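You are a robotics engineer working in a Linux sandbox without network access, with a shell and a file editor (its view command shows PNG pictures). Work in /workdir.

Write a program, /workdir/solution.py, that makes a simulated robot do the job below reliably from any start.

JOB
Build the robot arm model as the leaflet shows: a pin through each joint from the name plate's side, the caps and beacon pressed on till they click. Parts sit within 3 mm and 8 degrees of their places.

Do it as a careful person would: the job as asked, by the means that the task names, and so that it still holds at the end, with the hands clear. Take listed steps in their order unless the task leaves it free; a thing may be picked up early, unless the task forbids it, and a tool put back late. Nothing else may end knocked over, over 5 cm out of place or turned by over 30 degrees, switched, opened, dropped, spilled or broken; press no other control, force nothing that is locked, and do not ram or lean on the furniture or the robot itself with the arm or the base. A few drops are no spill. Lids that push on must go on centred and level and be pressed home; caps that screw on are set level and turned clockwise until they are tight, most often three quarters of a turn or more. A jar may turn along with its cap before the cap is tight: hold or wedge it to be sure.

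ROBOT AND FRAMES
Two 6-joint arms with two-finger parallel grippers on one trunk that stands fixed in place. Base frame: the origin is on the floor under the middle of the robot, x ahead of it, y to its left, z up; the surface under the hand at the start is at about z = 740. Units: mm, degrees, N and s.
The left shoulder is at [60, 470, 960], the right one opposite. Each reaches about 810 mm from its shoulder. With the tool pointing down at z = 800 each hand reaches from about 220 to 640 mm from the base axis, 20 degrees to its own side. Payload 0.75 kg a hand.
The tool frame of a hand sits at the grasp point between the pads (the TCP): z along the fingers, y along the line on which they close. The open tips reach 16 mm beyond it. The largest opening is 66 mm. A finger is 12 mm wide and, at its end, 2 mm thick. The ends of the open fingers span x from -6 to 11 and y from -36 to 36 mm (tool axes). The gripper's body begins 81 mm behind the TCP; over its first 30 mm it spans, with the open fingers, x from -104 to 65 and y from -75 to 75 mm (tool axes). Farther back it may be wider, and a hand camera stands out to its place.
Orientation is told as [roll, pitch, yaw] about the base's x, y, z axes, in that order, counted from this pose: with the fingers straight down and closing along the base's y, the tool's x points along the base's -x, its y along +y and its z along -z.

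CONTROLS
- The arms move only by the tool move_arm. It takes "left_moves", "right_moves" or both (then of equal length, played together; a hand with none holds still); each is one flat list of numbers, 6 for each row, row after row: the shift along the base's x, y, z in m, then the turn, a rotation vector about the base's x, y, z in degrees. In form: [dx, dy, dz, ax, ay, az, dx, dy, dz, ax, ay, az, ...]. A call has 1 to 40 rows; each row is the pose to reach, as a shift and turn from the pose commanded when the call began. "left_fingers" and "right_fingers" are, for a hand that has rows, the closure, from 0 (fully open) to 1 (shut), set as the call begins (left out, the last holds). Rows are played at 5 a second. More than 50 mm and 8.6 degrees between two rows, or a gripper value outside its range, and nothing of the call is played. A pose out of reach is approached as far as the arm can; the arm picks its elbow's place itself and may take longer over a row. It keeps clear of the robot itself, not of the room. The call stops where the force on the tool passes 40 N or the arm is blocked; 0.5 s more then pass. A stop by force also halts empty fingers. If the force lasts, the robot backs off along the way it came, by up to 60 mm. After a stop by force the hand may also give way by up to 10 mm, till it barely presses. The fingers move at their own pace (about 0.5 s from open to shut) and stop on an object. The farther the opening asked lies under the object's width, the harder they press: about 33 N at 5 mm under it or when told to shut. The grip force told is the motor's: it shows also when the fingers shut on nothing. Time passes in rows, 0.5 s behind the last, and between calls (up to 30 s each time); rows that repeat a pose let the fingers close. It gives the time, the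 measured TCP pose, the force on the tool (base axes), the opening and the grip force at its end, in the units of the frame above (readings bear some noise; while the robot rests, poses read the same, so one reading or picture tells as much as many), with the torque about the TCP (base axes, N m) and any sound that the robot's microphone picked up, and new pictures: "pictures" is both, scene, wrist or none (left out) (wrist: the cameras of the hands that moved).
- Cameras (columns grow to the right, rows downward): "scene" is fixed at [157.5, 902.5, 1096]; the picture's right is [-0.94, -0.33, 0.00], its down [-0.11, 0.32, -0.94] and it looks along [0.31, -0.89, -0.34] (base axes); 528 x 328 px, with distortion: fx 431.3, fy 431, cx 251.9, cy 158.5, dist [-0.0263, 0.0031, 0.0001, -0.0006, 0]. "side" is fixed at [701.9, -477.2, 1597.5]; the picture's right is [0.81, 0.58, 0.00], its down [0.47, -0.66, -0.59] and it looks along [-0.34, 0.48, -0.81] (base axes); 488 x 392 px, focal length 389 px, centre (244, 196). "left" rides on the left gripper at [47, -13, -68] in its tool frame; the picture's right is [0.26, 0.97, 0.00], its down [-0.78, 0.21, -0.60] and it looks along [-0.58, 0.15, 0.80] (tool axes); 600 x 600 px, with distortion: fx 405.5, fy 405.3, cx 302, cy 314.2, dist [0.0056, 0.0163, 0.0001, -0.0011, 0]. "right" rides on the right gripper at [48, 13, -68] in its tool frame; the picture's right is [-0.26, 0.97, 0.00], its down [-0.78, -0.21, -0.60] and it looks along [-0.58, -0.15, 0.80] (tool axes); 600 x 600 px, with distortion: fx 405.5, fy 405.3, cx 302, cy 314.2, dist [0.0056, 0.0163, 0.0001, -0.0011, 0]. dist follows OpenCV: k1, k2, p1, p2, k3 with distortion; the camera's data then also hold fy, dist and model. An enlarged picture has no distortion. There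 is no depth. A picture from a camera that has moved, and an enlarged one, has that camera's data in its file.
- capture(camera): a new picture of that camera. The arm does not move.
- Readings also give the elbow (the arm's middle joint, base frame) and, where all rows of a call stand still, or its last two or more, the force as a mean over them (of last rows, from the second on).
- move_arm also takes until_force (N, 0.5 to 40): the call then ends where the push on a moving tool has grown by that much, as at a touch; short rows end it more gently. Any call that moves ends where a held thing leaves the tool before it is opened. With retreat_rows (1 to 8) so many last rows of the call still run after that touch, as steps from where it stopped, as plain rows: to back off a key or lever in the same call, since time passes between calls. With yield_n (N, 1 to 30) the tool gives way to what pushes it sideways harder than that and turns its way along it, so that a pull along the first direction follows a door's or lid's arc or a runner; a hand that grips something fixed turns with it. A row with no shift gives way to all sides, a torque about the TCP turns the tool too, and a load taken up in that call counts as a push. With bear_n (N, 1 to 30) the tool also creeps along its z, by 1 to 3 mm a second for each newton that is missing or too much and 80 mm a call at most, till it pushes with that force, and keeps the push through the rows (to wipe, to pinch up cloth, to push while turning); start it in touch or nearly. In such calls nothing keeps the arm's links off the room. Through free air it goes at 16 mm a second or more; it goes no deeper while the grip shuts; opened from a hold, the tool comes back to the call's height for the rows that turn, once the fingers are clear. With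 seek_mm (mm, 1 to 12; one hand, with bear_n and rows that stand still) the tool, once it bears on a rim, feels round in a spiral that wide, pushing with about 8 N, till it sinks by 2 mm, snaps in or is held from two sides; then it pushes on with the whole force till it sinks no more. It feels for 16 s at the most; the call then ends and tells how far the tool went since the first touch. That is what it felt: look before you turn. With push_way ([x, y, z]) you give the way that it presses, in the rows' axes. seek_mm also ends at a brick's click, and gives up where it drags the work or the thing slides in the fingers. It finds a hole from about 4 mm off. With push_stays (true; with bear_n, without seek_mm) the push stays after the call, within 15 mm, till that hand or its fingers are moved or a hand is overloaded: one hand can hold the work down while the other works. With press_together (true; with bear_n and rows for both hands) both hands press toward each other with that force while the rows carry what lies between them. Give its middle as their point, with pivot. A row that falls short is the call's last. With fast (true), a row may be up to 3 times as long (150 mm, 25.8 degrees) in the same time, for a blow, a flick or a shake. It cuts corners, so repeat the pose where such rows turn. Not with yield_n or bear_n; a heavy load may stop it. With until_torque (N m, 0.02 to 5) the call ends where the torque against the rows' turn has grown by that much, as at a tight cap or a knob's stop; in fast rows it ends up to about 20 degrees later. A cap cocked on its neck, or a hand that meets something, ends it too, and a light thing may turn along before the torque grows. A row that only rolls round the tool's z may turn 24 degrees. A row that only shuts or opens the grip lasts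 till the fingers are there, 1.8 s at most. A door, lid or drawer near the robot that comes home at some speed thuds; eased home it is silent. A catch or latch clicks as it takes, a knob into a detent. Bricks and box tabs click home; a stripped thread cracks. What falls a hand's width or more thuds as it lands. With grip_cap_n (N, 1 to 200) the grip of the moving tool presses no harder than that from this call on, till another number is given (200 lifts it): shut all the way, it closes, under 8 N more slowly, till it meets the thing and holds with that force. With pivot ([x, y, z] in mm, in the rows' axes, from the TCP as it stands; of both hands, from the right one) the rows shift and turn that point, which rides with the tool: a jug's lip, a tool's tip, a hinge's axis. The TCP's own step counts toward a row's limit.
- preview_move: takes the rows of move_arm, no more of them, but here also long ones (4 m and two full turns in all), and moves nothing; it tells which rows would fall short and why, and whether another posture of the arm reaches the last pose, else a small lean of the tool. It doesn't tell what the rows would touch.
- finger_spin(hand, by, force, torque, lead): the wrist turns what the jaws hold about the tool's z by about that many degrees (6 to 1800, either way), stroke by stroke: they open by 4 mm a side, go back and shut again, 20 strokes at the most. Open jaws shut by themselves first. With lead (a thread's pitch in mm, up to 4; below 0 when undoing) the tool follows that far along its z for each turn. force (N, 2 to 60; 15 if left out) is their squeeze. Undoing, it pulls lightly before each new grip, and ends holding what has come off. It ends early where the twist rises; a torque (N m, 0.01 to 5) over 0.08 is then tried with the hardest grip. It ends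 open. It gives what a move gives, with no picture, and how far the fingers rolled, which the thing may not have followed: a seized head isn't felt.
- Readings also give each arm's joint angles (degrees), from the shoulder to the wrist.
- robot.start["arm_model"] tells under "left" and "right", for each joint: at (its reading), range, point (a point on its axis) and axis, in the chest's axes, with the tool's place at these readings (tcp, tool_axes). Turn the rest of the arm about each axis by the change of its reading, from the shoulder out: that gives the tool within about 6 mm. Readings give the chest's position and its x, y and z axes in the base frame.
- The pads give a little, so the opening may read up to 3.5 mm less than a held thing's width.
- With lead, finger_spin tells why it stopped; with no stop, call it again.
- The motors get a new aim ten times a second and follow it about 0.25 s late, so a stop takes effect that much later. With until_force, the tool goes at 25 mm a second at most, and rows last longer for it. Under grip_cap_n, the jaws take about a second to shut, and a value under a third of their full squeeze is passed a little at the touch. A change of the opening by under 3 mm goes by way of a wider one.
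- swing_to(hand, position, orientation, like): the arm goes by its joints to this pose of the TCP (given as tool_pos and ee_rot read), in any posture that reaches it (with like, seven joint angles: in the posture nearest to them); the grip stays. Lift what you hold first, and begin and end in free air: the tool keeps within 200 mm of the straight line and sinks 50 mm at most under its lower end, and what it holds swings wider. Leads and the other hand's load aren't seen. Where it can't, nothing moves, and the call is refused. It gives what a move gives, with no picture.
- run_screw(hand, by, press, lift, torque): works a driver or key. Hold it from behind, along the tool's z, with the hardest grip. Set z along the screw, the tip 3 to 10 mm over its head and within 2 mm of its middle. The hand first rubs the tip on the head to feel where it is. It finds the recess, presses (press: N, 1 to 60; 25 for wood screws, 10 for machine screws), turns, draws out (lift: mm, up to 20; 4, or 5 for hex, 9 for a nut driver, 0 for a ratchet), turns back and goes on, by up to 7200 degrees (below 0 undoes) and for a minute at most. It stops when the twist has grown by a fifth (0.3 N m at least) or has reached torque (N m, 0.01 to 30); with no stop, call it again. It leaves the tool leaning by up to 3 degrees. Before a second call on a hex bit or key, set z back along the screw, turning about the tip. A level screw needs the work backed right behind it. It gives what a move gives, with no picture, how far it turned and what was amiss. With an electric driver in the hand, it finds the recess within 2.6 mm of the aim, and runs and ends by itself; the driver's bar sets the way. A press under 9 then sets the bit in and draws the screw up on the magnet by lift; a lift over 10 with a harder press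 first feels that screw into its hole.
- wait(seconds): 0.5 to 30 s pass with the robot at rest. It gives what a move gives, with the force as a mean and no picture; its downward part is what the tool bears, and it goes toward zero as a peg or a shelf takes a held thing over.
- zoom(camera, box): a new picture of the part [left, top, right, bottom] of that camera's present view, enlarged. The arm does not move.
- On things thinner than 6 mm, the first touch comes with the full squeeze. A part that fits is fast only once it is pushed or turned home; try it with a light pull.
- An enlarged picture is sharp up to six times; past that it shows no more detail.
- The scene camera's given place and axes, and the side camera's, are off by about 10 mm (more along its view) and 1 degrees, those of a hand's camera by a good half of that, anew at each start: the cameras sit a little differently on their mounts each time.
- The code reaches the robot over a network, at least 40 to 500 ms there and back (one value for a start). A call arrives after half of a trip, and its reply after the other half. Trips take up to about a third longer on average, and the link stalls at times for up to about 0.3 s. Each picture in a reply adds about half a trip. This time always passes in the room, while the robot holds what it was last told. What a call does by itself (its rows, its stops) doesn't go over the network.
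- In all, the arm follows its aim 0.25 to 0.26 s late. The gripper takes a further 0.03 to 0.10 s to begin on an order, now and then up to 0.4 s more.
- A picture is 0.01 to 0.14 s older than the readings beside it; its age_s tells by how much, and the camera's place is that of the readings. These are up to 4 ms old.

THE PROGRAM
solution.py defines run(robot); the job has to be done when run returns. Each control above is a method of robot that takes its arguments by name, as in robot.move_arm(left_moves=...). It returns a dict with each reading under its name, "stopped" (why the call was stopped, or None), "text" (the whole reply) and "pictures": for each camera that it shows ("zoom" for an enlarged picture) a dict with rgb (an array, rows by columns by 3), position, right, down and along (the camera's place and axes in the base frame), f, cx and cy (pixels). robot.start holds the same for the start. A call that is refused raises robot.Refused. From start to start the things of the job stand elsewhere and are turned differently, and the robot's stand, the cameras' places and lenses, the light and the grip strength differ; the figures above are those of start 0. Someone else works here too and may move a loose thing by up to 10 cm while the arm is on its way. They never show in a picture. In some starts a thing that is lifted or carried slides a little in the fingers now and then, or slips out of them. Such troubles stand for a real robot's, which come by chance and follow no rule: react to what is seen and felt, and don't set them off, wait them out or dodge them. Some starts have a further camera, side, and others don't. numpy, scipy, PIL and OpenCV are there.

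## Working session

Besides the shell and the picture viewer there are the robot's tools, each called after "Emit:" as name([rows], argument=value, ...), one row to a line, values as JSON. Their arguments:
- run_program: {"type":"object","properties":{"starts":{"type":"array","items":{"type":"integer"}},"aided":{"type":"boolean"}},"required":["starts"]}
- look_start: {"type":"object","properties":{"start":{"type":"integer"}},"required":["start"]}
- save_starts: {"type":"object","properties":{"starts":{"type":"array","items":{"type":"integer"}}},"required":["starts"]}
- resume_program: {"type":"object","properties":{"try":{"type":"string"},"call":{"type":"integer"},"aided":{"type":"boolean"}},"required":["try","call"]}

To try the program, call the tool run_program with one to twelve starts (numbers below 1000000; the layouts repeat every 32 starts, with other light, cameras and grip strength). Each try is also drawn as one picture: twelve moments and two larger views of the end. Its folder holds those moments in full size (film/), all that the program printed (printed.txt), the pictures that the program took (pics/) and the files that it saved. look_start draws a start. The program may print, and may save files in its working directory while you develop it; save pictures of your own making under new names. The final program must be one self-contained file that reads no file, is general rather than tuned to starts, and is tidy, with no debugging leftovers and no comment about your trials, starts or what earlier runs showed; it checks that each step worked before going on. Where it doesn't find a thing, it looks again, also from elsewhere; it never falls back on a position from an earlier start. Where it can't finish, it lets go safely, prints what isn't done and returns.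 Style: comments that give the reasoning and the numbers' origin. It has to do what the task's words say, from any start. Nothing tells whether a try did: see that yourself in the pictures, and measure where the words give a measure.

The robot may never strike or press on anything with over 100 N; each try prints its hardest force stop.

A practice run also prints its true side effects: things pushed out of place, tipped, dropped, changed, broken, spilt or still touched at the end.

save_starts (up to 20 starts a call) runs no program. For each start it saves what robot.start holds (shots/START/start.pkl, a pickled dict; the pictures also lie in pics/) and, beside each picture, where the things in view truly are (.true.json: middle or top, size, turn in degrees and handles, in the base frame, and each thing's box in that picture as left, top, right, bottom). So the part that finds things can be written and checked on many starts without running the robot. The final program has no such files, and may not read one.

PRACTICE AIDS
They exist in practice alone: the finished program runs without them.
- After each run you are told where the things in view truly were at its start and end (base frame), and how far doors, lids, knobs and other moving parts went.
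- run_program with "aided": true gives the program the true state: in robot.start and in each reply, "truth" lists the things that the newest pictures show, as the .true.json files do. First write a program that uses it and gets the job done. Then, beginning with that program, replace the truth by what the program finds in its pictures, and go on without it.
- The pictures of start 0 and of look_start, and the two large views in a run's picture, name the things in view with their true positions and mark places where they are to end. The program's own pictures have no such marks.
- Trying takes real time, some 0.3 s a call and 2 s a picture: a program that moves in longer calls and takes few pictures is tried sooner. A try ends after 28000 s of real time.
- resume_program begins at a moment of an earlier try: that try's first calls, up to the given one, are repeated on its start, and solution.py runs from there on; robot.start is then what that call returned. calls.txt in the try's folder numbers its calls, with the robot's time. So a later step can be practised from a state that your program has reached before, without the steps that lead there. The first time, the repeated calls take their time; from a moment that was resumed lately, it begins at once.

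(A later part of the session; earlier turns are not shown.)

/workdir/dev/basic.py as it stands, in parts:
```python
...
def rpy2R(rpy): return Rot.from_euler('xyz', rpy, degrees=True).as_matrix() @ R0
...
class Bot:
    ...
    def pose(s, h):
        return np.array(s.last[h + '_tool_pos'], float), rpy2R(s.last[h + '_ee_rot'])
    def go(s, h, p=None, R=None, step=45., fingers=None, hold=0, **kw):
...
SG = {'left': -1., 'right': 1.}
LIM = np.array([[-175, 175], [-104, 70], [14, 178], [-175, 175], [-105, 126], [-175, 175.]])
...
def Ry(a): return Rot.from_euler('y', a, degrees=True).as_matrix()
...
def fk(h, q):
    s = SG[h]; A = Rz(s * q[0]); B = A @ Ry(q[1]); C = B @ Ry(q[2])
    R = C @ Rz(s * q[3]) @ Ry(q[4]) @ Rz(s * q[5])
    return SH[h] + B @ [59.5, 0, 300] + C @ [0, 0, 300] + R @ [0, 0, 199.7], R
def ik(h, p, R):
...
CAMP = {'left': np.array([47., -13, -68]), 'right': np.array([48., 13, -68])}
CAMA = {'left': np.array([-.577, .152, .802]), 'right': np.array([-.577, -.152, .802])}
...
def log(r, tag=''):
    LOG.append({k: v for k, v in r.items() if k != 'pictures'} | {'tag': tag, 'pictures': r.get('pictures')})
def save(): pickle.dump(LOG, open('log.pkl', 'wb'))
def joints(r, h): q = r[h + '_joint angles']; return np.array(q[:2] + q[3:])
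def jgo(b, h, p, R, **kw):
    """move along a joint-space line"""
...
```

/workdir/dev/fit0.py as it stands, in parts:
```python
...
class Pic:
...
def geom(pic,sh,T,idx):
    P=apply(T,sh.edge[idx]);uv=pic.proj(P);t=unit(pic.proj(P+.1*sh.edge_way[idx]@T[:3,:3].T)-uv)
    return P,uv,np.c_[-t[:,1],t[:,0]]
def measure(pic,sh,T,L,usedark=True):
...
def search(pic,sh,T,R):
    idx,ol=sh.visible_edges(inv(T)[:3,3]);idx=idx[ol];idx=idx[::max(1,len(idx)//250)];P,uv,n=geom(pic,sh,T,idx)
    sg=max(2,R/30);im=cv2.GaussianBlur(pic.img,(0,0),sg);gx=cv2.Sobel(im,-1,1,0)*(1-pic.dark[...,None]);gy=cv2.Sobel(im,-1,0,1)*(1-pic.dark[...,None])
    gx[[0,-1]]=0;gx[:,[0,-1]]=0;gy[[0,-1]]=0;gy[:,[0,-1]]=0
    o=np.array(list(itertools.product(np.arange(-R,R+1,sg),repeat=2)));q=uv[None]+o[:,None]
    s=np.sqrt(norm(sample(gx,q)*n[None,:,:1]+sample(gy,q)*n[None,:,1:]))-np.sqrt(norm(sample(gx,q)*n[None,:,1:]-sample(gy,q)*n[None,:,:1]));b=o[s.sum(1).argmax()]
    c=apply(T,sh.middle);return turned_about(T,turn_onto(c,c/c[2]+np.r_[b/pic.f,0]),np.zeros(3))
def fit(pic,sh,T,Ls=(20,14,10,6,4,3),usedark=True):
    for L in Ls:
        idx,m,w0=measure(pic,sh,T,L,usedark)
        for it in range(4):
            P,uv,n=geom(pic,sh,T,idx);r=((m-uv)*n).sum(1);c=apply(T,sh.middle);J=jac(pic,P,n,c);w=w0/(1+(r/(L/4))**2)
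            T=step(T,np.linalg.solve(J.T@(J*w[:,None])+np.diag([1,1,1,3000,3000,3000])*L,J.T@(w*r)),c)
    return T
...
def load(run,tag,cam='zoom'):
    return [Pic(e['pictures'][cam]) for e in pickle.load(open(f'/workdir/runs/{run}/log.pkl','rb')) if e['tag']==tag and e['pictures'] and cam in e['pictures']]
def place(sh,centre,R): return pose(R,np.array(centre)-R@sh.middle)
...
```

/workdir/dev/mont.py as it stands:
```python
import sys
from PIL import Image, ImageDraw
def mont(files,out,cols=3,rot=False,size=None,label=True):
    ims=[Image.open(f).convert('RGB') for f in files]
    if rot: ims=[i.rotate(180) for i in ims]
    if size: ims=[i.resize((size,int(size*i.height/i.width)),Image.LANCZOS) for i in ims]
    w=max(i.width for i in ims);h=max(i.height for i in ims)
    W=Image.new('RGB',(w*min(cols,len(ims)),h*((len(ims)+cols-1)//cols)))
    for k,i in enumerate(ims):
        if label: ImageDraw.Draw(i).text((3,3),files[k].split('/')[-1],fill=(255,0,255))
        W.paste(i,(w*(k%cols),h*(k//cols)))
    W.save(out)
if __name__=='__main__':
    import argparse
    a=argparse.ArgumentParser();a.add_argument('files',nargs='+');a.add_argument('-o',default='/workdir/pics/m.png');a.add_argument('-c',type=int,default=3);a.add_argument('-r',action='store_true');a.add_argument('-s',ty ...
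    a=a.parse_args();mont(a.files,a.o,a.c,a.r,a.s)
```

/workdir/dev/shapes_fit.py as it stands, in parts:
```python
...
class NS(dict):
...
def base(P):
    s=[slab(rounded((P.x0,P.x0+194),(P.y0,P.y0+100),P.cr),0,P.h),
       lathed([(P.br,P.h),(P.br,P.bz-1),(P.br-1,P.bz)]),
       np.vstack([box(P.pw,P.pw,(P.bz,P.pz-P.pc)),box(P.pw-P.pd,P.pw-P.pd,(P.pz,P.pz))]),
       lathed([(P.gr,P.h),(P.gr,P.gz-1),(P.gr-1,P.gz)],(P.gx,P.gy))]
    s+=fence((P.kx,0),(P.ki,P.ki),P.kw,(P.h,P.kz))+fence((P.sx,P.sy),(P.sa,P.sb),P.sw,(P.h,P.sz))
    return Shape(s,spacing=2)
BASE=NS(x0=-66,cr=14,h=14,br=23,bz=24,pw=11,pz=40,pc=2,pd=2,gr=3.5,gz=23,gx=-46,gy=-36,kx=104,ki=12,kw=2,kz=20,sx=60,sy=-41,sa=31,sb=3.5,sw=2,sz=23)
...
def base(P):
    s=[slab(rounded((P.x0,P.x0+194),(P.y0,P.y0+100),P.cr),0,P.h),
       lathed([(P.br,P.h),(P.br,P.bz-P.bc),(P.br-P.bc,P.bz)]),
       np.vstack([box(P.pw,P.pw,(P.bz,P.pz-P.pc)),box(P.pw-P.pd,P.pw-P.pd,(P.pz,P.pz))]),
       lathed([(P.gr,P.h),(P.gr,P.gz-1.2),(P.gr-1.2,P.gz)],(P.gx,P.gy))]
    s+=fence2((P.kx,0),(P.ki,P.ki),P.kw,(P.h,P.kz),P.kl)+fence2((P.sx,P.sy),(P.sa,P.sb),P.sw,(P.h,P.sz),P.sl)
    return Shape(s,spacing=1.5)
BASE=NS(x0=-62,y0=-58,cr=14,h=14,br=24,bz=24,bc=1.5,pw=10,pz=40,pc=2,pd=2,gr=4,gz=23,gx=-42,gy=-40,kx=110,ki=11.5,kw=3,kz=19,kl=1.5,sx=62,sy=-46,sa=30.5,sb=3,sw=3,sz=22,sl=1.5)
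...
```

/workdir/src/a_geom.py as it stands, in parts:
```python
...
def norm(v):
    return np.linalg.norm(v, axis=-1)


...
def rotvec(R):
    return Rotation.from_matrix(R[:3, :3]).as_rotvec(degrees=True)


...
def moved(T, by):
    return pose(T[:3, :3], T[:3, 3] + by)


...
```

View /workdir/pics/l1.png

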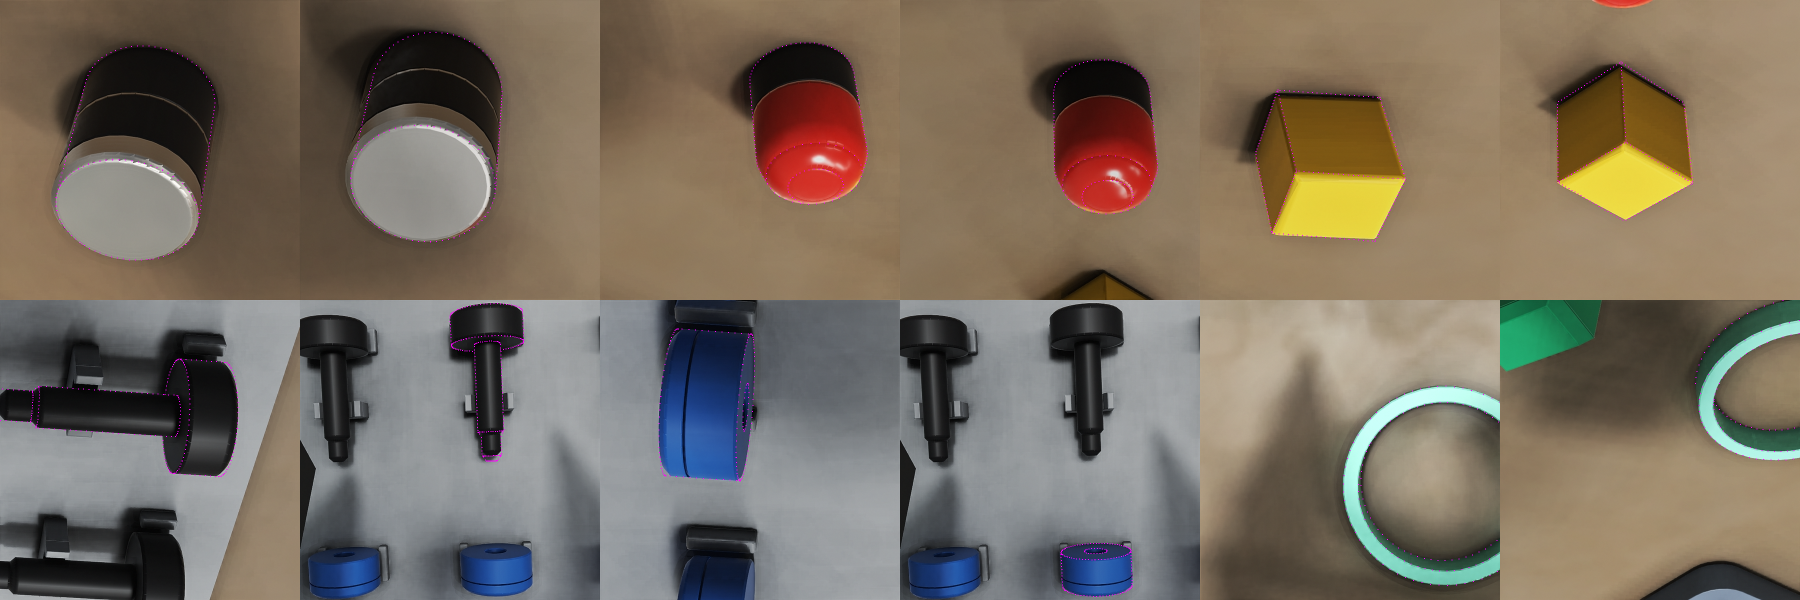

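```bash
cd /workdir
cat dev/basic.py > solution.py; cat >> solution.py <<'E'
def run(robot):
    b = Bot(robot)
    T={t['name']:t for t in robot.start['truth']};c=np.array(T['model base']['centre'])
    log(robot.start,'start')
    rng=np.random.default_rng(1)
    for h,o in (('left','right'),('right','left')):
        jgo(b,o,[300,-420*SG[o],1050],rpy2R([0,0,0]))
        P=[]
        while len(P)<32:
            t=rng.normal(size=3)*[22,22,0];R=Rot.from_rotvec(t,degrees=True).as_matrix()@rpy2R([0,0,rng.uniform(-180,180)])
            d=R@(CAMA[h]+[.2,0,.15]+rng.normal(size=3)*.08);d/=np.linalg.norm(d);p=c-d*rng.uniform(170,300)-R@CAMP[h];q=ik(h,p,R)
            K=np.array([p+R@np.array(k) for k in [(0,36,16),(0,-36,16)]+[(x,y,-90) for x in (-104,65) for y in (-75,75)]])
            if q is None or abs(q[3])>80 or not 25<q[4]<115 or K[:,2].min()<850 or K[:,0].max()>650 or abs(q[5])>165 or d[2]>-.55: continue
            P.append((q[5],p,R))
        P.sort(key=lambda a:a[0])
        for _,p,R in P:
            pm=(p+b.cmd[h][0])/2
            r=jgo(b,h,p,R,pictures='wrist');r['cmd']=b.cmd[h];log(r,h)
            if r['stopped']: print(r['stopped'])
        jgo(b,h,[420,-30*SG[h],900],rpy2R([0,0,0]))
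        for ax in range(3):
            for s in [1]*8+[-1]*14+[1]*6:
                r=b.go(h,b.cmd[h][0]+np.eye(3)[ax]*s);r['cmd']=b.cmd[h];log(r,h+'step')
    save()
E
```

```text
(no output)
```

Emit:
run_program(starts=[0,2], aided=true)

```text
start 0: the program ran to its end; ended at 339 s after 236 calls; force stops 0; side effects: none; picture: runs/008_start0/film.png
truly, at the start (base frame, mm): model base middle [472.0, -49.0, 760.0], turned -89.0 degrees; pale green base ring middle [361.0, 131.0, 745.0], turned -95.0 degrees; green shoulder middle [666.0, 269.0, 769.0], turned -6.0 degrees; model motor middle [617.0, -207.0, 754.0], turned 30.0 degrees; cream upper arm middle [406.0, 433.0, 747.0], turned 121.0 degrees; green forearm middle [254.0, 65.0, 761.0], turned 72.0 degrees; steel counterweight middle [341.0, -299.0, 747.0], turned 76.0 degrees; cream gripper head middle [636.0, 95.0, 753.0], turned -38.0 degrees; orange finger middle [485.0, 138.0, 774.0], turned -90.0 degrees; orange finger middle [538.0, 138.0, 774.0], turned -90.0 degrees; black joint pin middle [450.0, -213.0, 757.0], turned -90.0 degrees; black joint pin middle [450.0, -261.0, 757.0], turned -90.0 degrees; black joint pin middle [450.0, -309.0, 757.0], turned -90.0 degrees; yellow cube middle [618.0, -49.0, 751.0], turned 34.0 degrees; green name plate middle [475.0, -363.0, 761.0], turned 0.0 degrees; blue pin cap middle [507.0, -213.0, 757.0], turned -90.0 degrees
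truly, at the end (base frame, mm): model base middle [472.0, -49.0, 760.0], turned -89.0 degrees; pale green base ring middle [361.0, 131.0, 745.0], turned -95.0 degrees; green shoulder middle [666.0, 269.0, 769.0], turned -6.0 degrees; model motor middle [617.0, -207.0, 754.0], turned 30.0 degrees; cream upper arm middle [406.0, 433.0, 747.0], turned 121.0 degrees; green forearm middle [254.0, 65.0, 761.0], turned 72.0 degrees; steel counterweight middle [341.0, -299.0, 747.0], turned 76.0 degrees; cream gripper head middle [636.0, 95.0, 753.0], turned -38.0 degrees; orange finger middle [485.0, 138.0, 774.0], turned -90.0 degrees; orange finger middle [538.0, 138.0, 774.0], turned -90.0 degrees; black joint pin middle [450.0, -213.0, 757.0], turned -90.0 degrees; black joint pin middle [450.0, -261.0, 757.0], turned -90.0 degrees; black joint pin middle [450.0, -309.0, 757.0], turned -90.0 degrees; yellow cube middle [618.0, -49.0, 751.0], turned 34.0 degrees; green name plate middle [475.0, -363.0, 761.0], turned 0.0 degrees; blue pin cap middle [507.0, -213.0, 757.0], turned -90.0 degrees

start 2: the program ran to its end; ended at 356 s after 236 calls; force stops 0; side effects: none; picture: runs/008_start2/film.png
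truly, at the start (base frame, mm): model base middle [408.0, -3.0, 760.0], turned -5.0 degrees; pale green base ring middle [724.0, 297.0, 745.0], turned -91.0 degrees; green shoulder middle [635.0, 218.0, 769.0], turned -60.0 degrees; model motor middle [540.0, 107.0, 754.0], turned 116.0 degrees; cream upper arm middle [603.0, 26.0, 747.0], turned -145.0 degrees; green forearm middle [436.0, 274.0, 767.0], turned 167.0 degrees; steel counterweight middle [555.0, -82.0, 747.0], turned 132.0 degrees; cream gripper head middle [374.0, 218.0, 755.0], turned 22.0 degrees; orange finger middle [473.0, 189.0, 774.0], turned -72.0 degrees; orange finger middle [523.0, 206.0, 774.0], turned -72.0 degrees; black joint pin middle [547.0, -241.0, 757.0], turned -124.0 degrees; black joint pin middle [519.0, -281.0, 757.0], turned -124.0 degrees; black joint pin middle [492.0, -321.0, 757.0], turned -124.0 degrees; yellow cube middle [330.0, -306.0, 751.0], turned 51.0 degrees; green name plate middle [482.0, -379.0, 761.0], turned -34.0 degrees; blue pin cap middle [593.0, -273.0, 757.0], turned -124.0 degrees
truly, at the end (base frame, mm): model base middle [408.0, -3.0, 760.0], turned -5.0 degrees; pale green base ring middle [724.0, 297.0, 745.0], turned -91.0 degrees; green shoulder middle [635.0, 218.0, 769.0], turned -60.0 degrees; model motor middle [540.0, 107.0, 754.0], turned 116.0 degrees; cream upper arm middle [603.0, 26.0, 747.0], turned -145.0 degrees; green forearm middle [436.0, 274.0, 767.0], turned 167.0 degrees; steel counterweight middle [555.0, -82.0, 747.0], turned 132.0 degrees; cream gripper head middle [374.0, 218.0, 755.0], turned 22.0 degrees; orange finger middle [473.0, 189.0, 774.0], turned -72.0 degrees; orange finger middle [523.0, 206.0, 774.0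], turned -72.0 degrees; black joint pin middle [547.0, -241.0, 757.0], turned -124.0 degrees; black joint pin middle [519.0, -281.0, 757.0], turned -124.0 degrees; black joint pin middle [492.0, -321.0, 757.0], turned -124.0 degrees; yellow cube middle [330.0, -306.0, 751.0], turned 51.0 degrees; green name plate middle [482.0, -379.0, 761.0], turned -34.0 degrees; blue pin cap middle [593.0, -273.0, 757.0], turned -124.0 degrees
```

```bash
cd /workdir/dev; python3 - <<'E'
from basic import *
np.set_printoptions(precision=1,suppress=True,linewidth=220)
L=pickle.load(open('../runs/008_start0/log.pkl','rb'))
h='left';S=[e for e in L if e['tag']==h+'step']
for ax in range(3):
    s=S[ax*28:ax*28+28]
    print('cmd ',np.array([e['cmd'][0][ax] for e in s])-s[-1]['cmd'][0][ax])
    for k in range(3): print('xyz'[k],np.array([e[h+'_tool_pos'][k] for e in s])-s[-1]['cmd'][0][k])
np.set_printoptions(precision=2)
for e in [e for e in L if e['tag']==h][:14]:
    q=joints(e,h);p,R=fk(h,q);Rr=rpy2R(e[h+'_ee_rot'])
    print(q,R.T@(e[h+'_tool_pos']-p),Rot.from_matrix(R.T@Rr).as_rotvec(degrees=True),'|',ik(h,np.array(e[h+'_tool_pos']),Rr)-ik(h,*e['cmd']),e[h+'_contact_force'])
E
```

```text
cmd  [ 1.  2.  3.  4.  5.  6.  7.  8.  7.  6.  5.  4.  3.  2.  1.  0. -1. -2. -3. -4. -5. -6. -5. -4. -3. -2. -1.  0.]
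x [-2.1 -2.  -0.2  0.7  0.9  2.3  3.8  4.8  5.   4.9  4.8  3.2  1.4  0.9 -0.6 -1.5 -1.6 -3.5 -4.8 -6.1 -6.4 -7.5 -7.7 -7.8 -7.8 -6.6 -6.4 -4.7]
y [4.2 4.2 3.5 3.7 3.7 4.1 4.  4.2 4.2 4.3 4.1 4.1 4.5 4.4 4.2 4.5 4.5 4.9 5.8 5.5 5.7 5.7 5.9 5.9 6.  6.5 6.4 5.3]
z [  2.    1.9   1.9   1.1   1.2   1.1   1.2   0.8   0.7   0.5  -0.4  -3.   -6.6  -6.9  -8.3 -10.  -10.1 -13.4 -17.4 -18.2 -17.7 -17.2 -17.7 -17.6 -17.2 -15.8 -15.3 -11.1]
cmd  [ 1.  2.  3.  4.  5.  6.  7.  8.  7.  6.  5.  4.  3.  2.  1.  0. -1. -2. -3. -4. -5. -6. -5. -4. -3. -2. -1.  0.]
x [-4.  -3.4 -3.5 -4.  -3.4 -4.1 -3.9 -3.9 -4.1 -4.  -3.6 -3.1 -2.9 -3.  -2.8 -2.3 -1.6 -1.7 -2.1 -1.9 -2.6 -2.4 -2.4 -2.4 -2.5 -2.8 -3.5 -4.1]
y [ 5.6  6.1  6.9  7.7  8.7 10.1 10.9 12.4 12.6 12.6 12.3 11.4 10.4  9.5  7.8  7.6  5.6  3.9  2.5  2.1  1.1  0.5  0.4  0.3  0.4  0.9  2.1  3.7]
z [-10.6 -10.4 -12.2 -13.8 -14.4 -17.2 -16.7 -16.8 -16.  -15.6 -13.5 -12.2 -10.1  -8.1  -5.1  -3.9   1.    1.1   1.2   1.2   1.5   0.4   0.5   0.4   0.2  -1.8  -6.2  -9. ]
cmd  [ 1.  2.  3.  4.  5.  6.  7.  8.  7.  6.  5.  4.  3.  2.  1.  0. -1. -2. -3. -4. -5. -6. -5. -4. -3. -2. -1.  0.]
x [-4.2 -3.9 -4.2 -4.1 -4.5 -4.1 -4.  -4.  -3.9 -3.6 -3.5 -3.2 -3.2 -3.2 -3.2 -3.1 -2.8 -3.  -3.  -3.  -2.7 -2.7 -2.8 -2.8 -2.9 -3.6 -3.7 -3.7]
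y [4.1 4.5 5.1 5.1 5.7 5.2 5.1 5.2 5.1 4.9 4.5 4.2 4.3 4.8 4.9 4.8 4.3 4.7 4.7 4.8 4.3 4.4 4.5 4.5 4.7 5.4 5.4 5.3]
z [ -9.1  -9.1  -8.2  -7.9  -7.5  -4.8  -4.4  -3.5  -3.2  -2.7  -3.3  -3.3  -3.6  -5.9  -7.   -7.   -7.8  -9.6  -9.7  -9.8  -9.9 -10.  -10.1 -10.1 -10.   -9.9  -9.6  -9.1]Traceback (most recent call last):
  File "<stdin>", line 12, in <module>
TypeError: unsupported operand type(s) for -: 'NoneType' and 'float'
```

```bash
cd /workdir/dev; python3 - <<'E'
from basic import *
LIM[:]=[-400,400]
np.set_printoptions(precision=2,suppress=True,linewidth=220)
L=pickle.load(open('../runs/008_start0/log.pkl','rb'))
h='left';S=[e for e in L if e['tag']==h+'step']
for e in [e for e in L if e['tag']==h][:14]:
    q=joints(e,h);p,R=fk(h,q);Rr=rpy2R(e[h+'_ee_rot'])
    print(q,R.T@(e[h+'_tool_pos']-p),Rot.from_matrix(R.T@Rr).as_rotvec(degrees=True),'|',q-ik(h,*e['cmd']),e[h+'_contact_force'])
Ro=Ry(-1.26)
for e in S[:28]:
    print(ik(h,e['cmd'][0],e['cmd'][1]@Ro.T),ik(h,np.array(e[h+'_tool_pos']),rpy2R(e[h+'_ee_rot'])@Ro.T),joints(e,h),e[h+'_contact_force'])
E
```

```text
[  47.8   62.7   12.3    3.    90.2 -157.1] [ 0.05  0.17 -0.01] [ 0.01 -0.04 -0.07] | [ -0.01   7.3  -15.04  -0.62  10.6    4.54] [-1.4, 1.2, 1.8]
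[  47.1   45.5   59.1    0.9   60.4 -150.5] [ 0.24  0.11 -0.3 ] [-0.08  0.04 -0.14] | [ 0.2   2.69 -1.93 -0.56  3.62  4.16] [7.5, -8.6, -1.4]
[  44.3   46.2   49.1    5.5   66.8 -144. ] [ 0.32  0.48 -0.44] [-0.12 -0.   -0.06] | [ 0.17  0.08 -0.56 -0.54  3.38  3.78] [-8.6, 7.6, -1.4]
[  59.4   43.5   71.1  -30.9   41.1 -129.9] [-0.03  0.42  0.32] [-0.08 -0.04  0.05] | [ 0.12  2.28 -1.67  1.94  3.61  2.14] [5.5, -9.3, -2.4]
[ 52.1  41.1  66.2 -12.9  59.2 -91.6] [-0.48 -0.44  0.41] [ 0.03 -0.06 -0.01] | [-0.34  2.49 -1.34  1.69  3.08  1.94] [-1.2, 1.6, -4.0]
[ 65.7  40.1  72.9 -38.6  58.2 -89.4] [ 0.08  0.25 -0.03] [-0.04 -0.11 -0.08] | [-0.38  1.58 -1.22  2.83  2.62  1.16] [3.5, -9.2, -1.3]
[ 42.1  63.6  14.   10.2  99.3 -62.5] [-0.21 -0.16  0.2 ] [-0.04 -0.06 -0.07] | [-0.48  2.39 -4.56  1.33  3.76  4.02] [-3.7, 2.7, 0.8]
[ 53.2  46.   41.4  -8.1  84.6 -54.2] [-0.16  0.25  0.18] [-0.08 -0.01 -0.01] | [-0.63  2.5  -1.86  1.96  2.42  2.52] [9.8, -12.0, 3.1]
[ 47.7  41.7  65.1   4.8  61.5 -52.9] [-0.29 -0.17 -0.03] [-0.06 -0.02 -0.06] | [-0.45  2.11 -1.21  1.43  2.26  2.54] [7.7, -8.5, -1.6]
[ 48.9  46.2  45.4   1.2  79.  -46. ] [0.04 0.37 0.38] [ 0.05 -0.01 -0.05] | [-0.55  0.47 -1.29  1.65  2.15  3.04] [-9.2, 10.7, -2.6]
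[ 45.5  31.4  86.9  23.7  39.  -43.9] [-0.37  0.63 -0.  ] [-0.04 -0.09 -0.07] | [-0.45  1.31  0.48  2.31  1.    1.48] [6.4, -6.9, -2.0]
[ 52.2  41.   51.4   1.5  79.  -32.2] [-0.4  -0.16  0.07] [ 0.02 -0.12 -0.07] | [-0.67 -0.28  0.36  1.54  0.7   2.9 ] [-7.1, 10.0, -2.5]
[ 60.7  28.9  83.4  -9.6  48.3 -32.3] [-0.03 -0.13  0.41] [ 0.1  -0.08 -0.04] | [-0.7   1.55 -0.43  2.61  1.07  1.41] [5.7, -8.0, -0.5]
[ 58.9  20.8  95.5 -20.1  43.  -30.4] [-0.26 -0.79  0.13] [ 0.08  0.   -0.06] | [-0.38  0.97 -0.08  2.92  0.71  0.88] [4.1, -6.8, -1.1]
[50.29 51.55 38.51  0.97 90.74 50.3 ] [50.35 48.87 43.2   0.73 88.21 54.12] [50.7 48.1 44.7 -0.2 86.9 54.5] [-2.1, 2.0, 0.2]
[50.22 51.81 38.01  0.97 90.98 50.23] [50.34 48.89 43.17  0.73 88.22 54.11] [50.7 48.1 44.6 -0.2 86.9 54.5] [-9.1, 11.6, -1.1]
[50.14 52.08 37.5   0.97 91.23 50.15] [50.24 49.5  42.03  0.73 88.76 54.02] [50.6 48.6 43.7 -0.2 87.3 54.4] [-8.1, 9.4, -2.5]
[50.06 52.35 36.97  0.97 91.48 50.08] [50.15 49.84 41.53  0.75 89.05 53.94] [50.5 48.8 43.6 -0.2 87.3 54.3] [-9.5, 10.1, -2.0]
[49.99 52.63 36.44  0.97 91.74 50.01] [50.12 49.79 41.62  0.81 88.94 53.9 ] [50.5 48.8 43.5 -0.2 87.3 54.3] [-7.9, 10.5, -1.4]
[49.91 52.92 35.89  0.96 92.   49.94] [50.01 49.93 41.37  0.73 88.99 53.79] [50.4 49.  43.  -0.2 87.5 54.2] [-9.0, 10.5, -2.2]
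[49.83 53.21 35.33  0.96 92.27 49.86] [49.9  50.32 40.61  0.73 89.36 53.79] [50.2 49.3 42.5 -0.2 87.8 54. ] [-9.5, 11.0, -2.1]
[49.76 53.51 34.76  0.96 92.55 49.79] [49.81 50.51 40.32  0.73 89.45 53.7 ] [50.2 49.6 42.  -0.2 88.  54. ] [-8.4, 10.8, -2.0]
[49.83 53.21 35.33  0.96 92.27 49.86] [49.77 50.64 40.1   0.81 89.61 53.66] [50.1 49.7 41.9 -0.2 88.  54. ] [1.8, -1.2, 1.5]
[49.91 52.92 35.89  0.96 92.   49.94] [49.77 50.59 40.24  0.81 89.52 53.66] [50.1 49.7 41.9 -0.2 88.  54. ] [1.3, -1.9, 1.5]
[49.99 52.63 36.44  0.97 91.74 50.01] [49.81 50.74 40.13  0.75 89.56 53.7 ] [50.1 49.7 42.1 -0.2 87.9 54. ] [5.4, -5.2, 2.2]
[50.06 52.35 36.97  0.97 91.48 50.08] [49.95 50.66 40.78  0.72 89.22 53.73] [50.3 49.7 42.6 -0.2 87.6 54.1] [5.3, -5.6, 1.8]
[50.14 52.08 37.5   0.97 91.23 50.15] [50.04 50.7  41.39  0.78 88.98 53.82] [50.4 49.7 43.3 -0.2 87.3 54.2] [6.8, -6.6, 2.0]
[50.22 51.81 38.01  0.97 90.98 50.23] [50.08 50.61 41.61  0.78 88.84 53.86] [50.4 49.7 43.4 -0.2 87.3 54.2] [6.5, -6.4, 0.8]
[50.29 51.55 38.51  0.97 90.74 50.3 ] [50.22 50.62 41.87  0.75 88.8  54.01] [50.6 49.7 43.7 -0.2 87.2 54.3] [7.4, -9.1, 1.8]
[50.37 51.29 39.01  0.97 90.51 50.37] [50.27 50.53 42.36  0.77 88.53 54.04] [50.6 49.6 44.  -0.2 87.  54.4] [7.7, -8.3, 1.7]
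[50.45 51.03 39.49  0.97 90.28 50.44] [50.27 50.51 42.42  0.77 88.49 54.05] [50.6 49.6 44.1 -0.2 87.  54.4] [7.1, -8.0, 2.1]
[50.52 50.78 39.96  0.97 90.05 50.52] [50.4  50.48 43.11  0.76 88.19 54.17] [50.7 49.6 44.7 -0.2 86.7 54.5] [8.8, -10.6, 0.7]
[50.6  50.54 40.43  0.97 89.83 50.59] [50.45 50.49 43.87  0.75 87.78 54.21] [50.8 49.6 45.5 -0.2 86.3 54.6] [8.7, -11.8, 0.9]
[50.68 50.3  40.89  0.97 89.61 50.67] [50.57 50.31 44.38  0.76 87.46 54.33] [50.9 49.4 46.1 -0.2 85.9 54.6] [6.3, -8.3, -0.5]
[50.76 50.06 41.34  0.98 89.4  50.74] [50.56 50.08 44.71  0.81 87.27 54.31] [50.9 49.3 46.2 -0.2 85.9 54.6] [9.3, -11.6, 1.2]
[50.84 49.82 41.78  0.98 89.19 50.82] [50.64 49.83 45.09  0.82 87.14 54.4 ] [51.  49.  46.5 -0.2 85.8 54.7] [9.2, -11.7, 0.5]
[50.76 50.06 41.34  0.98 89.4  50.74] [50.67 49.84 45.16  0.76 87.14 54.42] [51.  49.  46.7 -0.2 85.7 54.7] [8.8, -10.3, 0.3]
[50.68 50.3  40.89  0.97 89.61 50.67] [50.66 49.73 45.36  0.82 86.97 54.4 ] [51.  48.9 46.8 -0.2 85.6 54.7] [1.8, -1.7, -2.0]
[50.6  50.54 40.43  0.97 89.83 50.59] [50.65 49.69 45.35  0.82 87.02 54.4 ] [51.  48.9 46.8 -0.2 85.7 54.7] [-3.3, 3.7, -2.1]
[50.52 50.78 39.96  0.97 90.05 50.52] [50.52 49.77 44.92  0.81 87.36 54.28] [50.9 48.9 46.6 -0.2 85.9 54.7] [-3.0, 4.6, -3.1]
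[50.45 51.03 39.49  0.97 90.28 50.44] [50.52 49.66 45.03  0.79 87.23 54.28] [50.9 48.9 46.5 -0.2 85.9 54.7] [-3.8, 4.0, -2.9]
[50.37 51.29 39.01  0.97 90.51 50.37] [50.46 49.79 43.99  0.8  87.79 54.22] [50.8 48.9 45.7 -0.2 86.2 54.6] [-5.3, 6.7, -2.1]
```

```bash
cd /workdir/dev; python3 - <<'E'
from basic import *
LIM[:]=[-400,400]
np.set_printoptions(precision=2,suppress=True,linewidth=220)
for run in ('008_start0','008_start2'):
  L=pickle.load(open(f'../runs/{run}/log.pkl','rb'))
  seen=set()
  for i,e in enumerate(L):
    for l in e['text'].split('\n'):
        k=l.split(':')[0]
        if k not in seen and i>0 and not k.startswith(('left_','right_','chest','t')): print(i,l[:300])
        seen.add(k)
  for h in ('left','right'):
    print(run,h)
    print(np.array([Rot.from_matrix(e['cmd'][1].T@rpy2R(e[h+'_ee_rot'])).as_rotvec(degrees=True) for e in L if e['tag']==h]).round(1).T)
h='right'
for e in [e for e in L if e['tag']==h][:32]:
    q=joints(e,h);print(q,q-ik(h,*e['cmd']),e[h+'_tool_pos']-e['cmd'][0])
E
```

```text
1 left hand out of reach, approached as far as the arm can: row 27 (row 27: the arm is stretched; short by 4.0 mm and 4.0 degrees)
1 left joints allow a turn about the tool's z of: [10.0, -330.0]
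117 right joints allow a turn about the tool's z of: [330.0, -20.0]
008_start0 left
[[ 1.6  2.3  1.9  2.   4.2  3.1  1.9  3.6  3.1  2.   2.2  1.6  2.9  2.7  1.1  2.5  0.6  0.6 -0.2 -0.3 -0.3 -1.9 -1.8  0.1 -2.6 -1.4 -0.2 -0.2 -0.2  0.7  0.6 -0.9]
 [-2.5 -3.6 -2.2 -3.9 -1.7 -2.6 -0.5  0.2  0.9 -0.2  1.2 -0.3  0.8  0.4  0.2  1.   0.1  1.3 -0.5  0.  -0.7 -0.4 -1.6 -0.6 -1.7 -1.9 -0.9 -3.6 -1.3 -4.  -2.  -3.7]
 [-4.1 -3.8 -3.4 -3.3 -2.9 -2.9 -4.  -3.3 -3.8 -4.  -4.2 -3.9 -3.7 -3.2 -3.6 -3.6 -3.8 -4.  -4.  -3.7 -4.1 -3.6 -4.  -3.7 -4.4 -3.6 -3.6 -4.2 -3.5 -4.2 -4.3 -3.4]]
008_start0 right
[[-0.7 -1.7 -2.  -1.8 -3.3 -1.7 -3.6 -3.  -1.8 -0.6 -1.4 -2.6 -1.2 -1.5  0.1 -0.2 -0.1  1.3  1.   0.1 -0.2  1.4 -0.1  0.9  0.   1.5  1.7  0.6  1.2  0.6  0.8  0.9]
 [-1.9 -1.2 -3.1 -1.2 -2.4 -1.1 -2.  -1.7 -0.4  1.5  0.   1.7  0.2  1.7  2.7  1.5 -0.1  1.5  0.9 -0.8 -0.1  1.  -0.5 -0.8 -0.4 -2.2 -1.3 -3.  -1.2 -2.4 -3.1 -3.5]
 [ 0.1 -0.1 -1.2 -0.2  0.2 -0.1 -0.4 -0.6 -0.3  0.5  0.2 -0.5  0.  -1.3  0.4 -0.6 -0.4 -0.3 -0.   0.3 -0.3 -0.3 -0.4 -0.2 -0.5  0.9 -1.5  1.3 -0.8  0.8  0.5  0.3]]
1 left joints allow a turn about the tool's z of: [10.0, -330.0]
6 left hand out of reach, approached as far as the arm can: row 5 (row 5: joint 2 at its end (1 is at the shoulder); short by 4.0 mm and 2.0 degrees)
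117 right joints allow a turn about the tool's z of: [330.0, -10.0]
008_start2 left
[[ 1.1  2.8  1.6  1.5  4.6  0.8  2.6  1.5  2.1  0.6  0.4  0.3 -0.1  1.1  1.   1.  -0.3 -0.7 -0.3 -1.3 -0.7 -1.6 -2.3 -0.8 -3.  -2.8 -1.2 -1.8 -1.1 -1.6 -1.1 -2.5]
 [-2.  -2.9 -1.3 -1.  -1.3 -0.2  1.1  0.8  0.6  1.1 -0.6 -0.7  0.1  1.3  0.7 -0.  -0.1 -1.1  1.8  1.2 -0.2  0.1  0.8 -0.2  0.6  0.8 -0.6 -1.2 -0.9 -3.6 -1.9 -1.5]
 [ 0.1  0.1  0.1  0.1  1.2  1.9  2.8  1.4  1.9  1.5  1.1  1.6  1.8  1.6  1.8  2.1  2.1  1.5  2.5  1.5  2.5  1.3  0.7  2.1  1.4  2.1  2.1  1.6  1.7  1.4  1.6  2.4]]
008_start2 right
[[-0.9 -1.2 -1.1 -2.1 -2.4 -1.2 -2.1 -3.3 -2.7 -1.3 -1.3 -3.3 -2.5 -0.9 -0.7 -1.  -0.5  0.6  0.7 -0.3 -0.2  1.7  2.2  0.4  2.4  0.3  1.5 -0.1  0.3  1.9 -0.3  0.7]
 [-2.5 -3.8 -1.4 -3.1 -3.1 -1.7 -2.7 -0.4  0.2 -1.4 -0.5  0.3  1.1 -0.5  0.1  1.4 -0.1  2.   1.7  0.1 -0.2  1.5  0.  -1.1 -1.7 -1.4 -2.6 -1.7 -0.8 -3.  -1.9 -3.6]
 [ 0.3 -0.7 -0.5 -0.1 -0.   0.2 -1.9  0.5  0.8 -0.2 -0.5 -0.7 -0.6 -0.7 -0.3 -1.7 -0.7  0.1  0.3  0.1 -0.   0.2 -0.5  0.   0.6  0.4  0.9  0.1 -0.6 -0.3 -0.3 -0.6]]
[  56.8   34.5   68.3   -8.8   64.2 -162.4] [ 0.09  0.87 -1.4  -0.13  3.12  0.41] [-2.13 -4.4  -2.41]
[  54.4   28.    89.3  -12.1   40.3 -158. ] [ 0.31  2.56 -1.81  0.2   3.27 -0.45] [ -3.49  -1.97 -17.69]
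[  50.2   41.4   45.6   -2.3   76.9 -149.3] [ 0.19  1.35 -2.42 -0.26  2.78 -0.38] [-1.5  -0.91 -2.19]
[  46.    38.7   55.8    4.4   79.1 -147.7] [-0.1   3.74 -3.07 -0.08  2.99 -0.24] [  0.96  -0.08 -20.21]
[  44.7   35.3   62.8    8.7   76.1 -144. ] [-0.03  3.47 -2.66 -0.2   3.17 -0.21] [ -0.47  -1.07 -19.02]
[  49.6   48.8   39.5   -1.5   89.7 -142.4] [-0.01  2.04 -3.83 -0.03  3.84  0.03] [-0.87 -1.11 -0.9 ]
[  73.2   42.5   58.7  -40.7   80.3 -124.7] [-0.19  3.48 -2.42  0.96  2.35 -1.62] [  0.1   -0.98 -21.34]
[ 34.7  34.1  68.6  22.9  80.9 -94.1] [-0.05  3.22 -2.05  0.28  2.21 -0.07] [ -0.9    0.72 -17.13]
[ 38.6  22.9 100.7  35.7  41.8 -91.1] [-0.44  2.25 -1.07  0.51  1.85 -0.43] [ -1.51  -0.84 -14.12]
[ 72.8  34.   80.2 -40.8  64.2 -91.8] [-0.36 -0.02 -0.67  1.6   1.61 -1.59] [-0.49 -3.83  0.57]
[ 46.2  50.6  37.5   5.2  96.7 -77.5] [-0.13  1.47 -2.68  0.71  2.38 -0.5 ] [-0.85  0.34 -0.03]
[ 63.6  34.1  66.3 -17.   81.9 -59. ] [-0.63  2.42 -1.04  1.44  1.4  -1.13] [ -0.52  -2.18 -17.89]
[ 55.3  11.2 112.5  -0.6  27.  -42.3] [-0.58  1.5  -0.49  3.2   1.41 -3.9 ] [ -2.09  -1.8  -11.47]
[ 62.6  48.   50.1 -20.3  91.8 -23. ] [-0.41 -0.2   0.38  1.02 -0.26 -1.01] [ 0.07 -1.   -1.42]
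[ 59.1  48.8  43.9  -5.2  94.3 -16.2] [-0.18  0.18 -0.21  0.59  0.29 -0.52] [-0.79 -0.34 -0.9 ]
[ 74.   46.5  54.  -33.   96.7 -10.7] [-0.21  2.15 -0.17  0.89 -0.19 -0.64] [ -0.64  -0.92 -20.19]
[ 75.   53.3  39.7 -26.5 100.5   0.7] [-0.41 -0.3   0.62  0.44 -0.46 -0.99] [ 2.43 -1.17 -1.03]
[51.9 45.4 57.   7.1 79.8 12.1] [ 0.06  1.55  1.06 -0.08 -0.53 -0.24] [ -3.54  -3.96 -20.83]
[45.4 36.1 59.4 13.2 81.5 17.3] [ 0.11  2.19  0.35  0.05 -0.64 -0.22] [ -0.24   1.37 -21.86]
[55.5 41.9 57.2  0.9 74.9 19.8] [-0.25 -0.66  1.19  0.39 -0.44 -0.3 ] [-0.79 -2.56  0.  ]
[62.4 44.6 51.  -8.9 85.  19.9] [-0.21 -0.31  0.65  0.17 -0.51 -0.22] [ 1.14 -1.01 -0.52]
[50.5 42.6 50.2  8.3 87.6 36.9] [ 0.1   1.91  1.11 -0.33 -0.7  -0.16] [ -1.16  -1.85 -24.11]
[ 64.3  41.1  64.2 -13.1  67.7  83.1] [ 0.    1.93  0.73 -0.51 -0.45  0.22] [ -0.86  -4.3  -22.72]
[49.  47.  49.9 12.4 76.1 88.8] [ 0.46 -0.19  0.61 -1.11 -0.13  0.56] [-2.2  -0.79 -2.36]
[52.9 37.2 68.5 12.8 62.9 99.1] [ 0.24  2.63 -0.81 -1.22  0.76  1.03] [ -0.31  -1.96 -21.94]
[43.9 51.4 35.6 23.4 91.5 99.2] [ 0.41  0.84 -1.64 -1.34  1.07  0.97] [-0.19  0.46 -1.85]
[ 39.9  30.9  80.7  34.5  52.8 104.1] [ 0.64  2.06 -0.93 -2.36  0.76  2.22] [ -2.58   0.   -18.73]
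[ 39.2  43.1  65.5  37.4  65.3 106.6] [ 0.47 -0.44  0.27 -1.96  0.24  1.39] [-2.44 -2.09 -0.61]
[ 72.   53.1  45.4 -30.6  82.6 119.5] [ 0.06  0.41 -0.29 -0.55  0.68 -0.42] [ 0.96 -1.82 -1.03]
[ 53.6  42.7  64.6   1.9  59.6 127.8] [ 0.49  2.76 -1.29 -1.47  1.84  0.81] [ -2.99  -3.44 -22.24]
[ 52.   63.6  16.4   2.3  96.4 158.2] [ 0.45  4.74 -8.81 -1.    5.66  0.21] [-1.3  -0.23 -3.76]
[ 60.4  38.9  54.8 -14.2  70.8 164.4] [ 0.05  3.46 -2.3  -0.4   2.58 -0.2 ] [  0.93  -0.88 -23.35]
```

```bash
cd /workdir/dev; cat > f6.py <<'E'
from fit0 import *
import basic
BASE2=NS(BASE,x0=-61.8,kx=109.4,kz=20,sx=62.2,sy=-46.1,sa=30.6,sl=1.2,kw=2.9,sw=2.9)
sh=base(BASE2)
def nominal(h):
    s=1 if h=='left' else -1
    U,_,V=np.linalg.svd(np.c_[[.256*s,.967,0],[-.776,.205*s,-.597],[-.577,.152*s,.802]]);return pose(U@V,[47.3,-12.5*s,-68])
FING=np.array([(8.81,-.12,17.67),(8.81,1.55,17.67),(-1.12,-.12,16.74),(-1.12,1.55,16.74),(20.3,6.41,-42.52),(20.3,29.48,-42.52),(-24.24,6.41,-46.7),(-24.24,29.48,-46.7)])
if __name__=='__main__':
  out={}
  for run in ('008_start0','008_start2'):
    L=pickle.load(open(f'../runs/{run}/log.pkl','rb'));t=L[0]['truth'][0];W=place(sh,t['centre'],rot(Z,t['yaw']))
    for h in ('left','right'):
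        E=[e for e in L if e['tag']==h];dark=cv2.dilate((np.median([e['pictures'][h]['rgb'].max(2) for e in E],0)<45).astype(np.uint8),np.ones((9,9)));rows=[]
        for e in E:
            p=Pic(e['pictures'][h]);p.dark=dark;best=None
            for dz in (-12,0,12):
                T=inv(moved(p.T,[0,0,dz]))@W;T=fit(p,sh,search(p,sh,T,55),(14,10,8,6,4,3,2,2))
                idx,m,w=measure(p,sh,T,2);P,uv,n=geom(p,sh,T,idx);r=((m-uv)*n).sum(1);sc=(w*(np.abs(r)<.6)).sum()
                if best is None or sc>best[0]: best=(sc,T,np.mean(np.abs(r)<.6))
            C=W@inv(best[1]);rows.append(dict(q=basic.joints(e,h),C=C,Cr=p.T,ok=best[2],F=e[h+'_contact_force'],M=e[h+'_torque'],cmd=e['cmd'],tool=pose(basic.rpy2R(e[h+'_ee_rot']),e[h+'_tool_pos'])))
        out[run,h]=rows;print(run,h,np.array([r['ok'] for r in rows]))
        print(np.array([np.r_[r['C'][:3,3]-r['Cr'][:3,3],rotvec(r['C']@inv(r['Cr']))] for r in rows[::2]]).round(1).T)
  pickle.dump(out,open('/tmp/cal.pkl','wb'))
E
time python3 f6.py
```

```text
008_start0 left [0.79 0.75 0.78 0.81 0.71 0.84 0.7  0.68 0.7  0.72 0.72 0.75 0.74 0.71 0.78 0.68 0.8  0.76 0.74 0.8  0.85 0.79 0.73 0.84 0.85 0.76 0.82 0.66 0.83 0.76 0.77 0.8 ]
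[[ 0.4 -0.6 -2.2 -5.2 -4.1 -5.6 -4.1 -5.4 -5.5 -3.7 -5.3 -4.3 -3.5 -4.6 -6.6  0.8]
 [-0.8 -2.6 -1.2 -1.1 -1.2 -2.1 -0.9 -2.3 -4.5 -8.2 -7.4 -6.9 -6.6 -6.5 -7.3 -4.6]
 [-2.2 -0.9 -0.1 -2.  -2.4 -4.8 -3.1 -3.4 -4.3 -5.5 -6.3 -3.9 -5.5 -1.7 -0.3 -3.4]
 [ 2.3  2.5  1.3  2.1  1.6  1.4  0.7  1.   1.9  2.7  1.8  1.7  2.  -0.3 -0.5  2.5]
 [-1.3 -1.3 -1.9 -1.2 -1.5 -1.  -1.6 -2.5 -1.4 -1.5 -2.2 -1.6 -2.1 -3.2 -2.8 -2.1]
 [ 1.5  0.5 -0.2  1.5 -0.1 -0.9 -0.6  0.6  0.4  1.1  1.  -0.3  0.2 -0.5 -1.1  1.3]]
008_start0 right [0.79 0.87 0.73 0.79 0.77 0.77 0.77 0.78 0.83 0.79 0.79 0.78 0.85 0.77 0.81 0.81 0.84 0.77 0.78 0.8  0.82 0.82 0.79 0.75 0.78 0.48 0.82 0.36 0.84 0.8  0.81 0.77]
[[ -0.7  -0.2   0.2   0.3   4.    0.7   3.5   0.6   2.5   3.5   2.5   3.5   5.2   4.1   3.1  -7.4]
 [ 13.3  12.2  17.2  12.2  10.8   6.7   5.3   4.5   2.5   1.3  -0.1   1.2  -0.2   0.4   5.4   6.2]
 [ -8.4  -4.6  -7.3  -7.7  -7.3 -11.5  -8.9 -15.1 -14.8 -15.  -14.8 -14.6 -10.8 -10.3 -12.3 -17. ]
 [ -2.1  -2.5  -4.1  -3.9  -4.3  -4.9  -4.2  -4.9  -4.1  -3.5  -3.7  -3.4  -2.3  -2.6  -2.3  -4.3]
 [ -4.   -4.4  -1.4  -2.9  -1.9  -2.   -3.1  -1.6  -3.   -2.8  -3.5  -3.3  -4.6  -4.3  -3.8  -1.6]
 [  0.9   0.1   1.8   1.    1.3  -0.4  -0.6  -0.1  -0.8   1.2  -0.8   0.4  -0.6   0.3   1.3   0.5]]
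008_start2 left [0.77 0.46 0.81 0.78 0.38 0.8  0.82 0.42 0.79 0.4  0.74 0.77 0.84 0.83 0.59 0.72 0.81 0.58 0.78 0.37 0.73 0.52 0.85 0.8  0.79 0.73 0.69 0.77 0.85 0.51 0.82 0.81]
[[  8.5  -0.4 -16.3   0.1  -2.7  -1.7   1.4   0.3   0.1   4.    8.2  14.6  14.2   9.9  12.9   8.4]
 [ 17.8  13.4  -1.9   9.8   3.5   0.5   0.3   7.2   0.6   2.8   3.4   3.6   5.4   5.4  10.5  15.5]
 [ -7.4  -2.4   6.  -13.7  -5.3  -0.6   1.9  -2.5  -1.6  -2.6  -3.8  11.5  11.2   5.9   8.4   1.8]
 [ -4.7  -5.9   3.5  -4.7  -6.1  -6.4  -6.4  -5.6  -6.   -5.4  -4.1  -6.9  -6.7  -5.2  -6.   -5.4]
 [  6.4   5.7   0.4   7.1   6.2   5.6   6.2   7.    6.2   6.8   7.5   4.3   5.3   6.9   5.4   5.8]
 [  4.5   3.7   1.9   3.9   5.2   5.9   4.5   6.3   5.9   4.7   3.6   6.9   5.7   3.9   4.9   4.4]]
008_start2 right [0.79 0.81 0.74 0.7  0.8  0.79 0.79 0.8  0.84 0.8  0.84 0.83 0.79 0.72 0.85 0.73 0.68 0.82 0.76 0.8  0.74 0.78 0.79 0.79 0.79 0.8  0.84 0.79 0.73 0.79 0.81 0.74]
[[-4.4 -5.4 -5.4 -4.8 -1.2 -2.9 -1.2 -0.   0.9  3.8  2.4  2.3  0.8 -1.3  0.6 -2.5]
 [ 0.6  0.9  2.8  3.   6.8  7.2  8.   6.4  6.7  3.5  5.1  1.5 -0.5 -1.7  0.6 -0.5]
 [-0.5 -0.5 -0.4 -1.1  0.5 -1.   0.2 -3.1 -1.6 -2.8 -1.7 -0.5 -2.2 -4.4  1.3 -0.3]
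 [ 1.1  0.8 -0.4  1.7 -0.8 -1.   0.6  0.2  1.3  0.2  1.   1.7  0.9  0.6  2.3  0.7]
 [-1.2 -1.2 -1.2 -1.7  0.6 -0.9  0.4 -0.9 -1.   0.2 -0.5 -0.5 -0.3  0.1 -1.2 -1.4]
 [-2.1 -2.4 -2.3 -1.1 -1.7 -2.3 -1.5 -2.3 -1.9 -2.2 -2.1 -1.6 -2.2 -2.2 -1.1 -2.6]]
real	1m14.687s
user	1m18.138s
sys	0m3.210s
```

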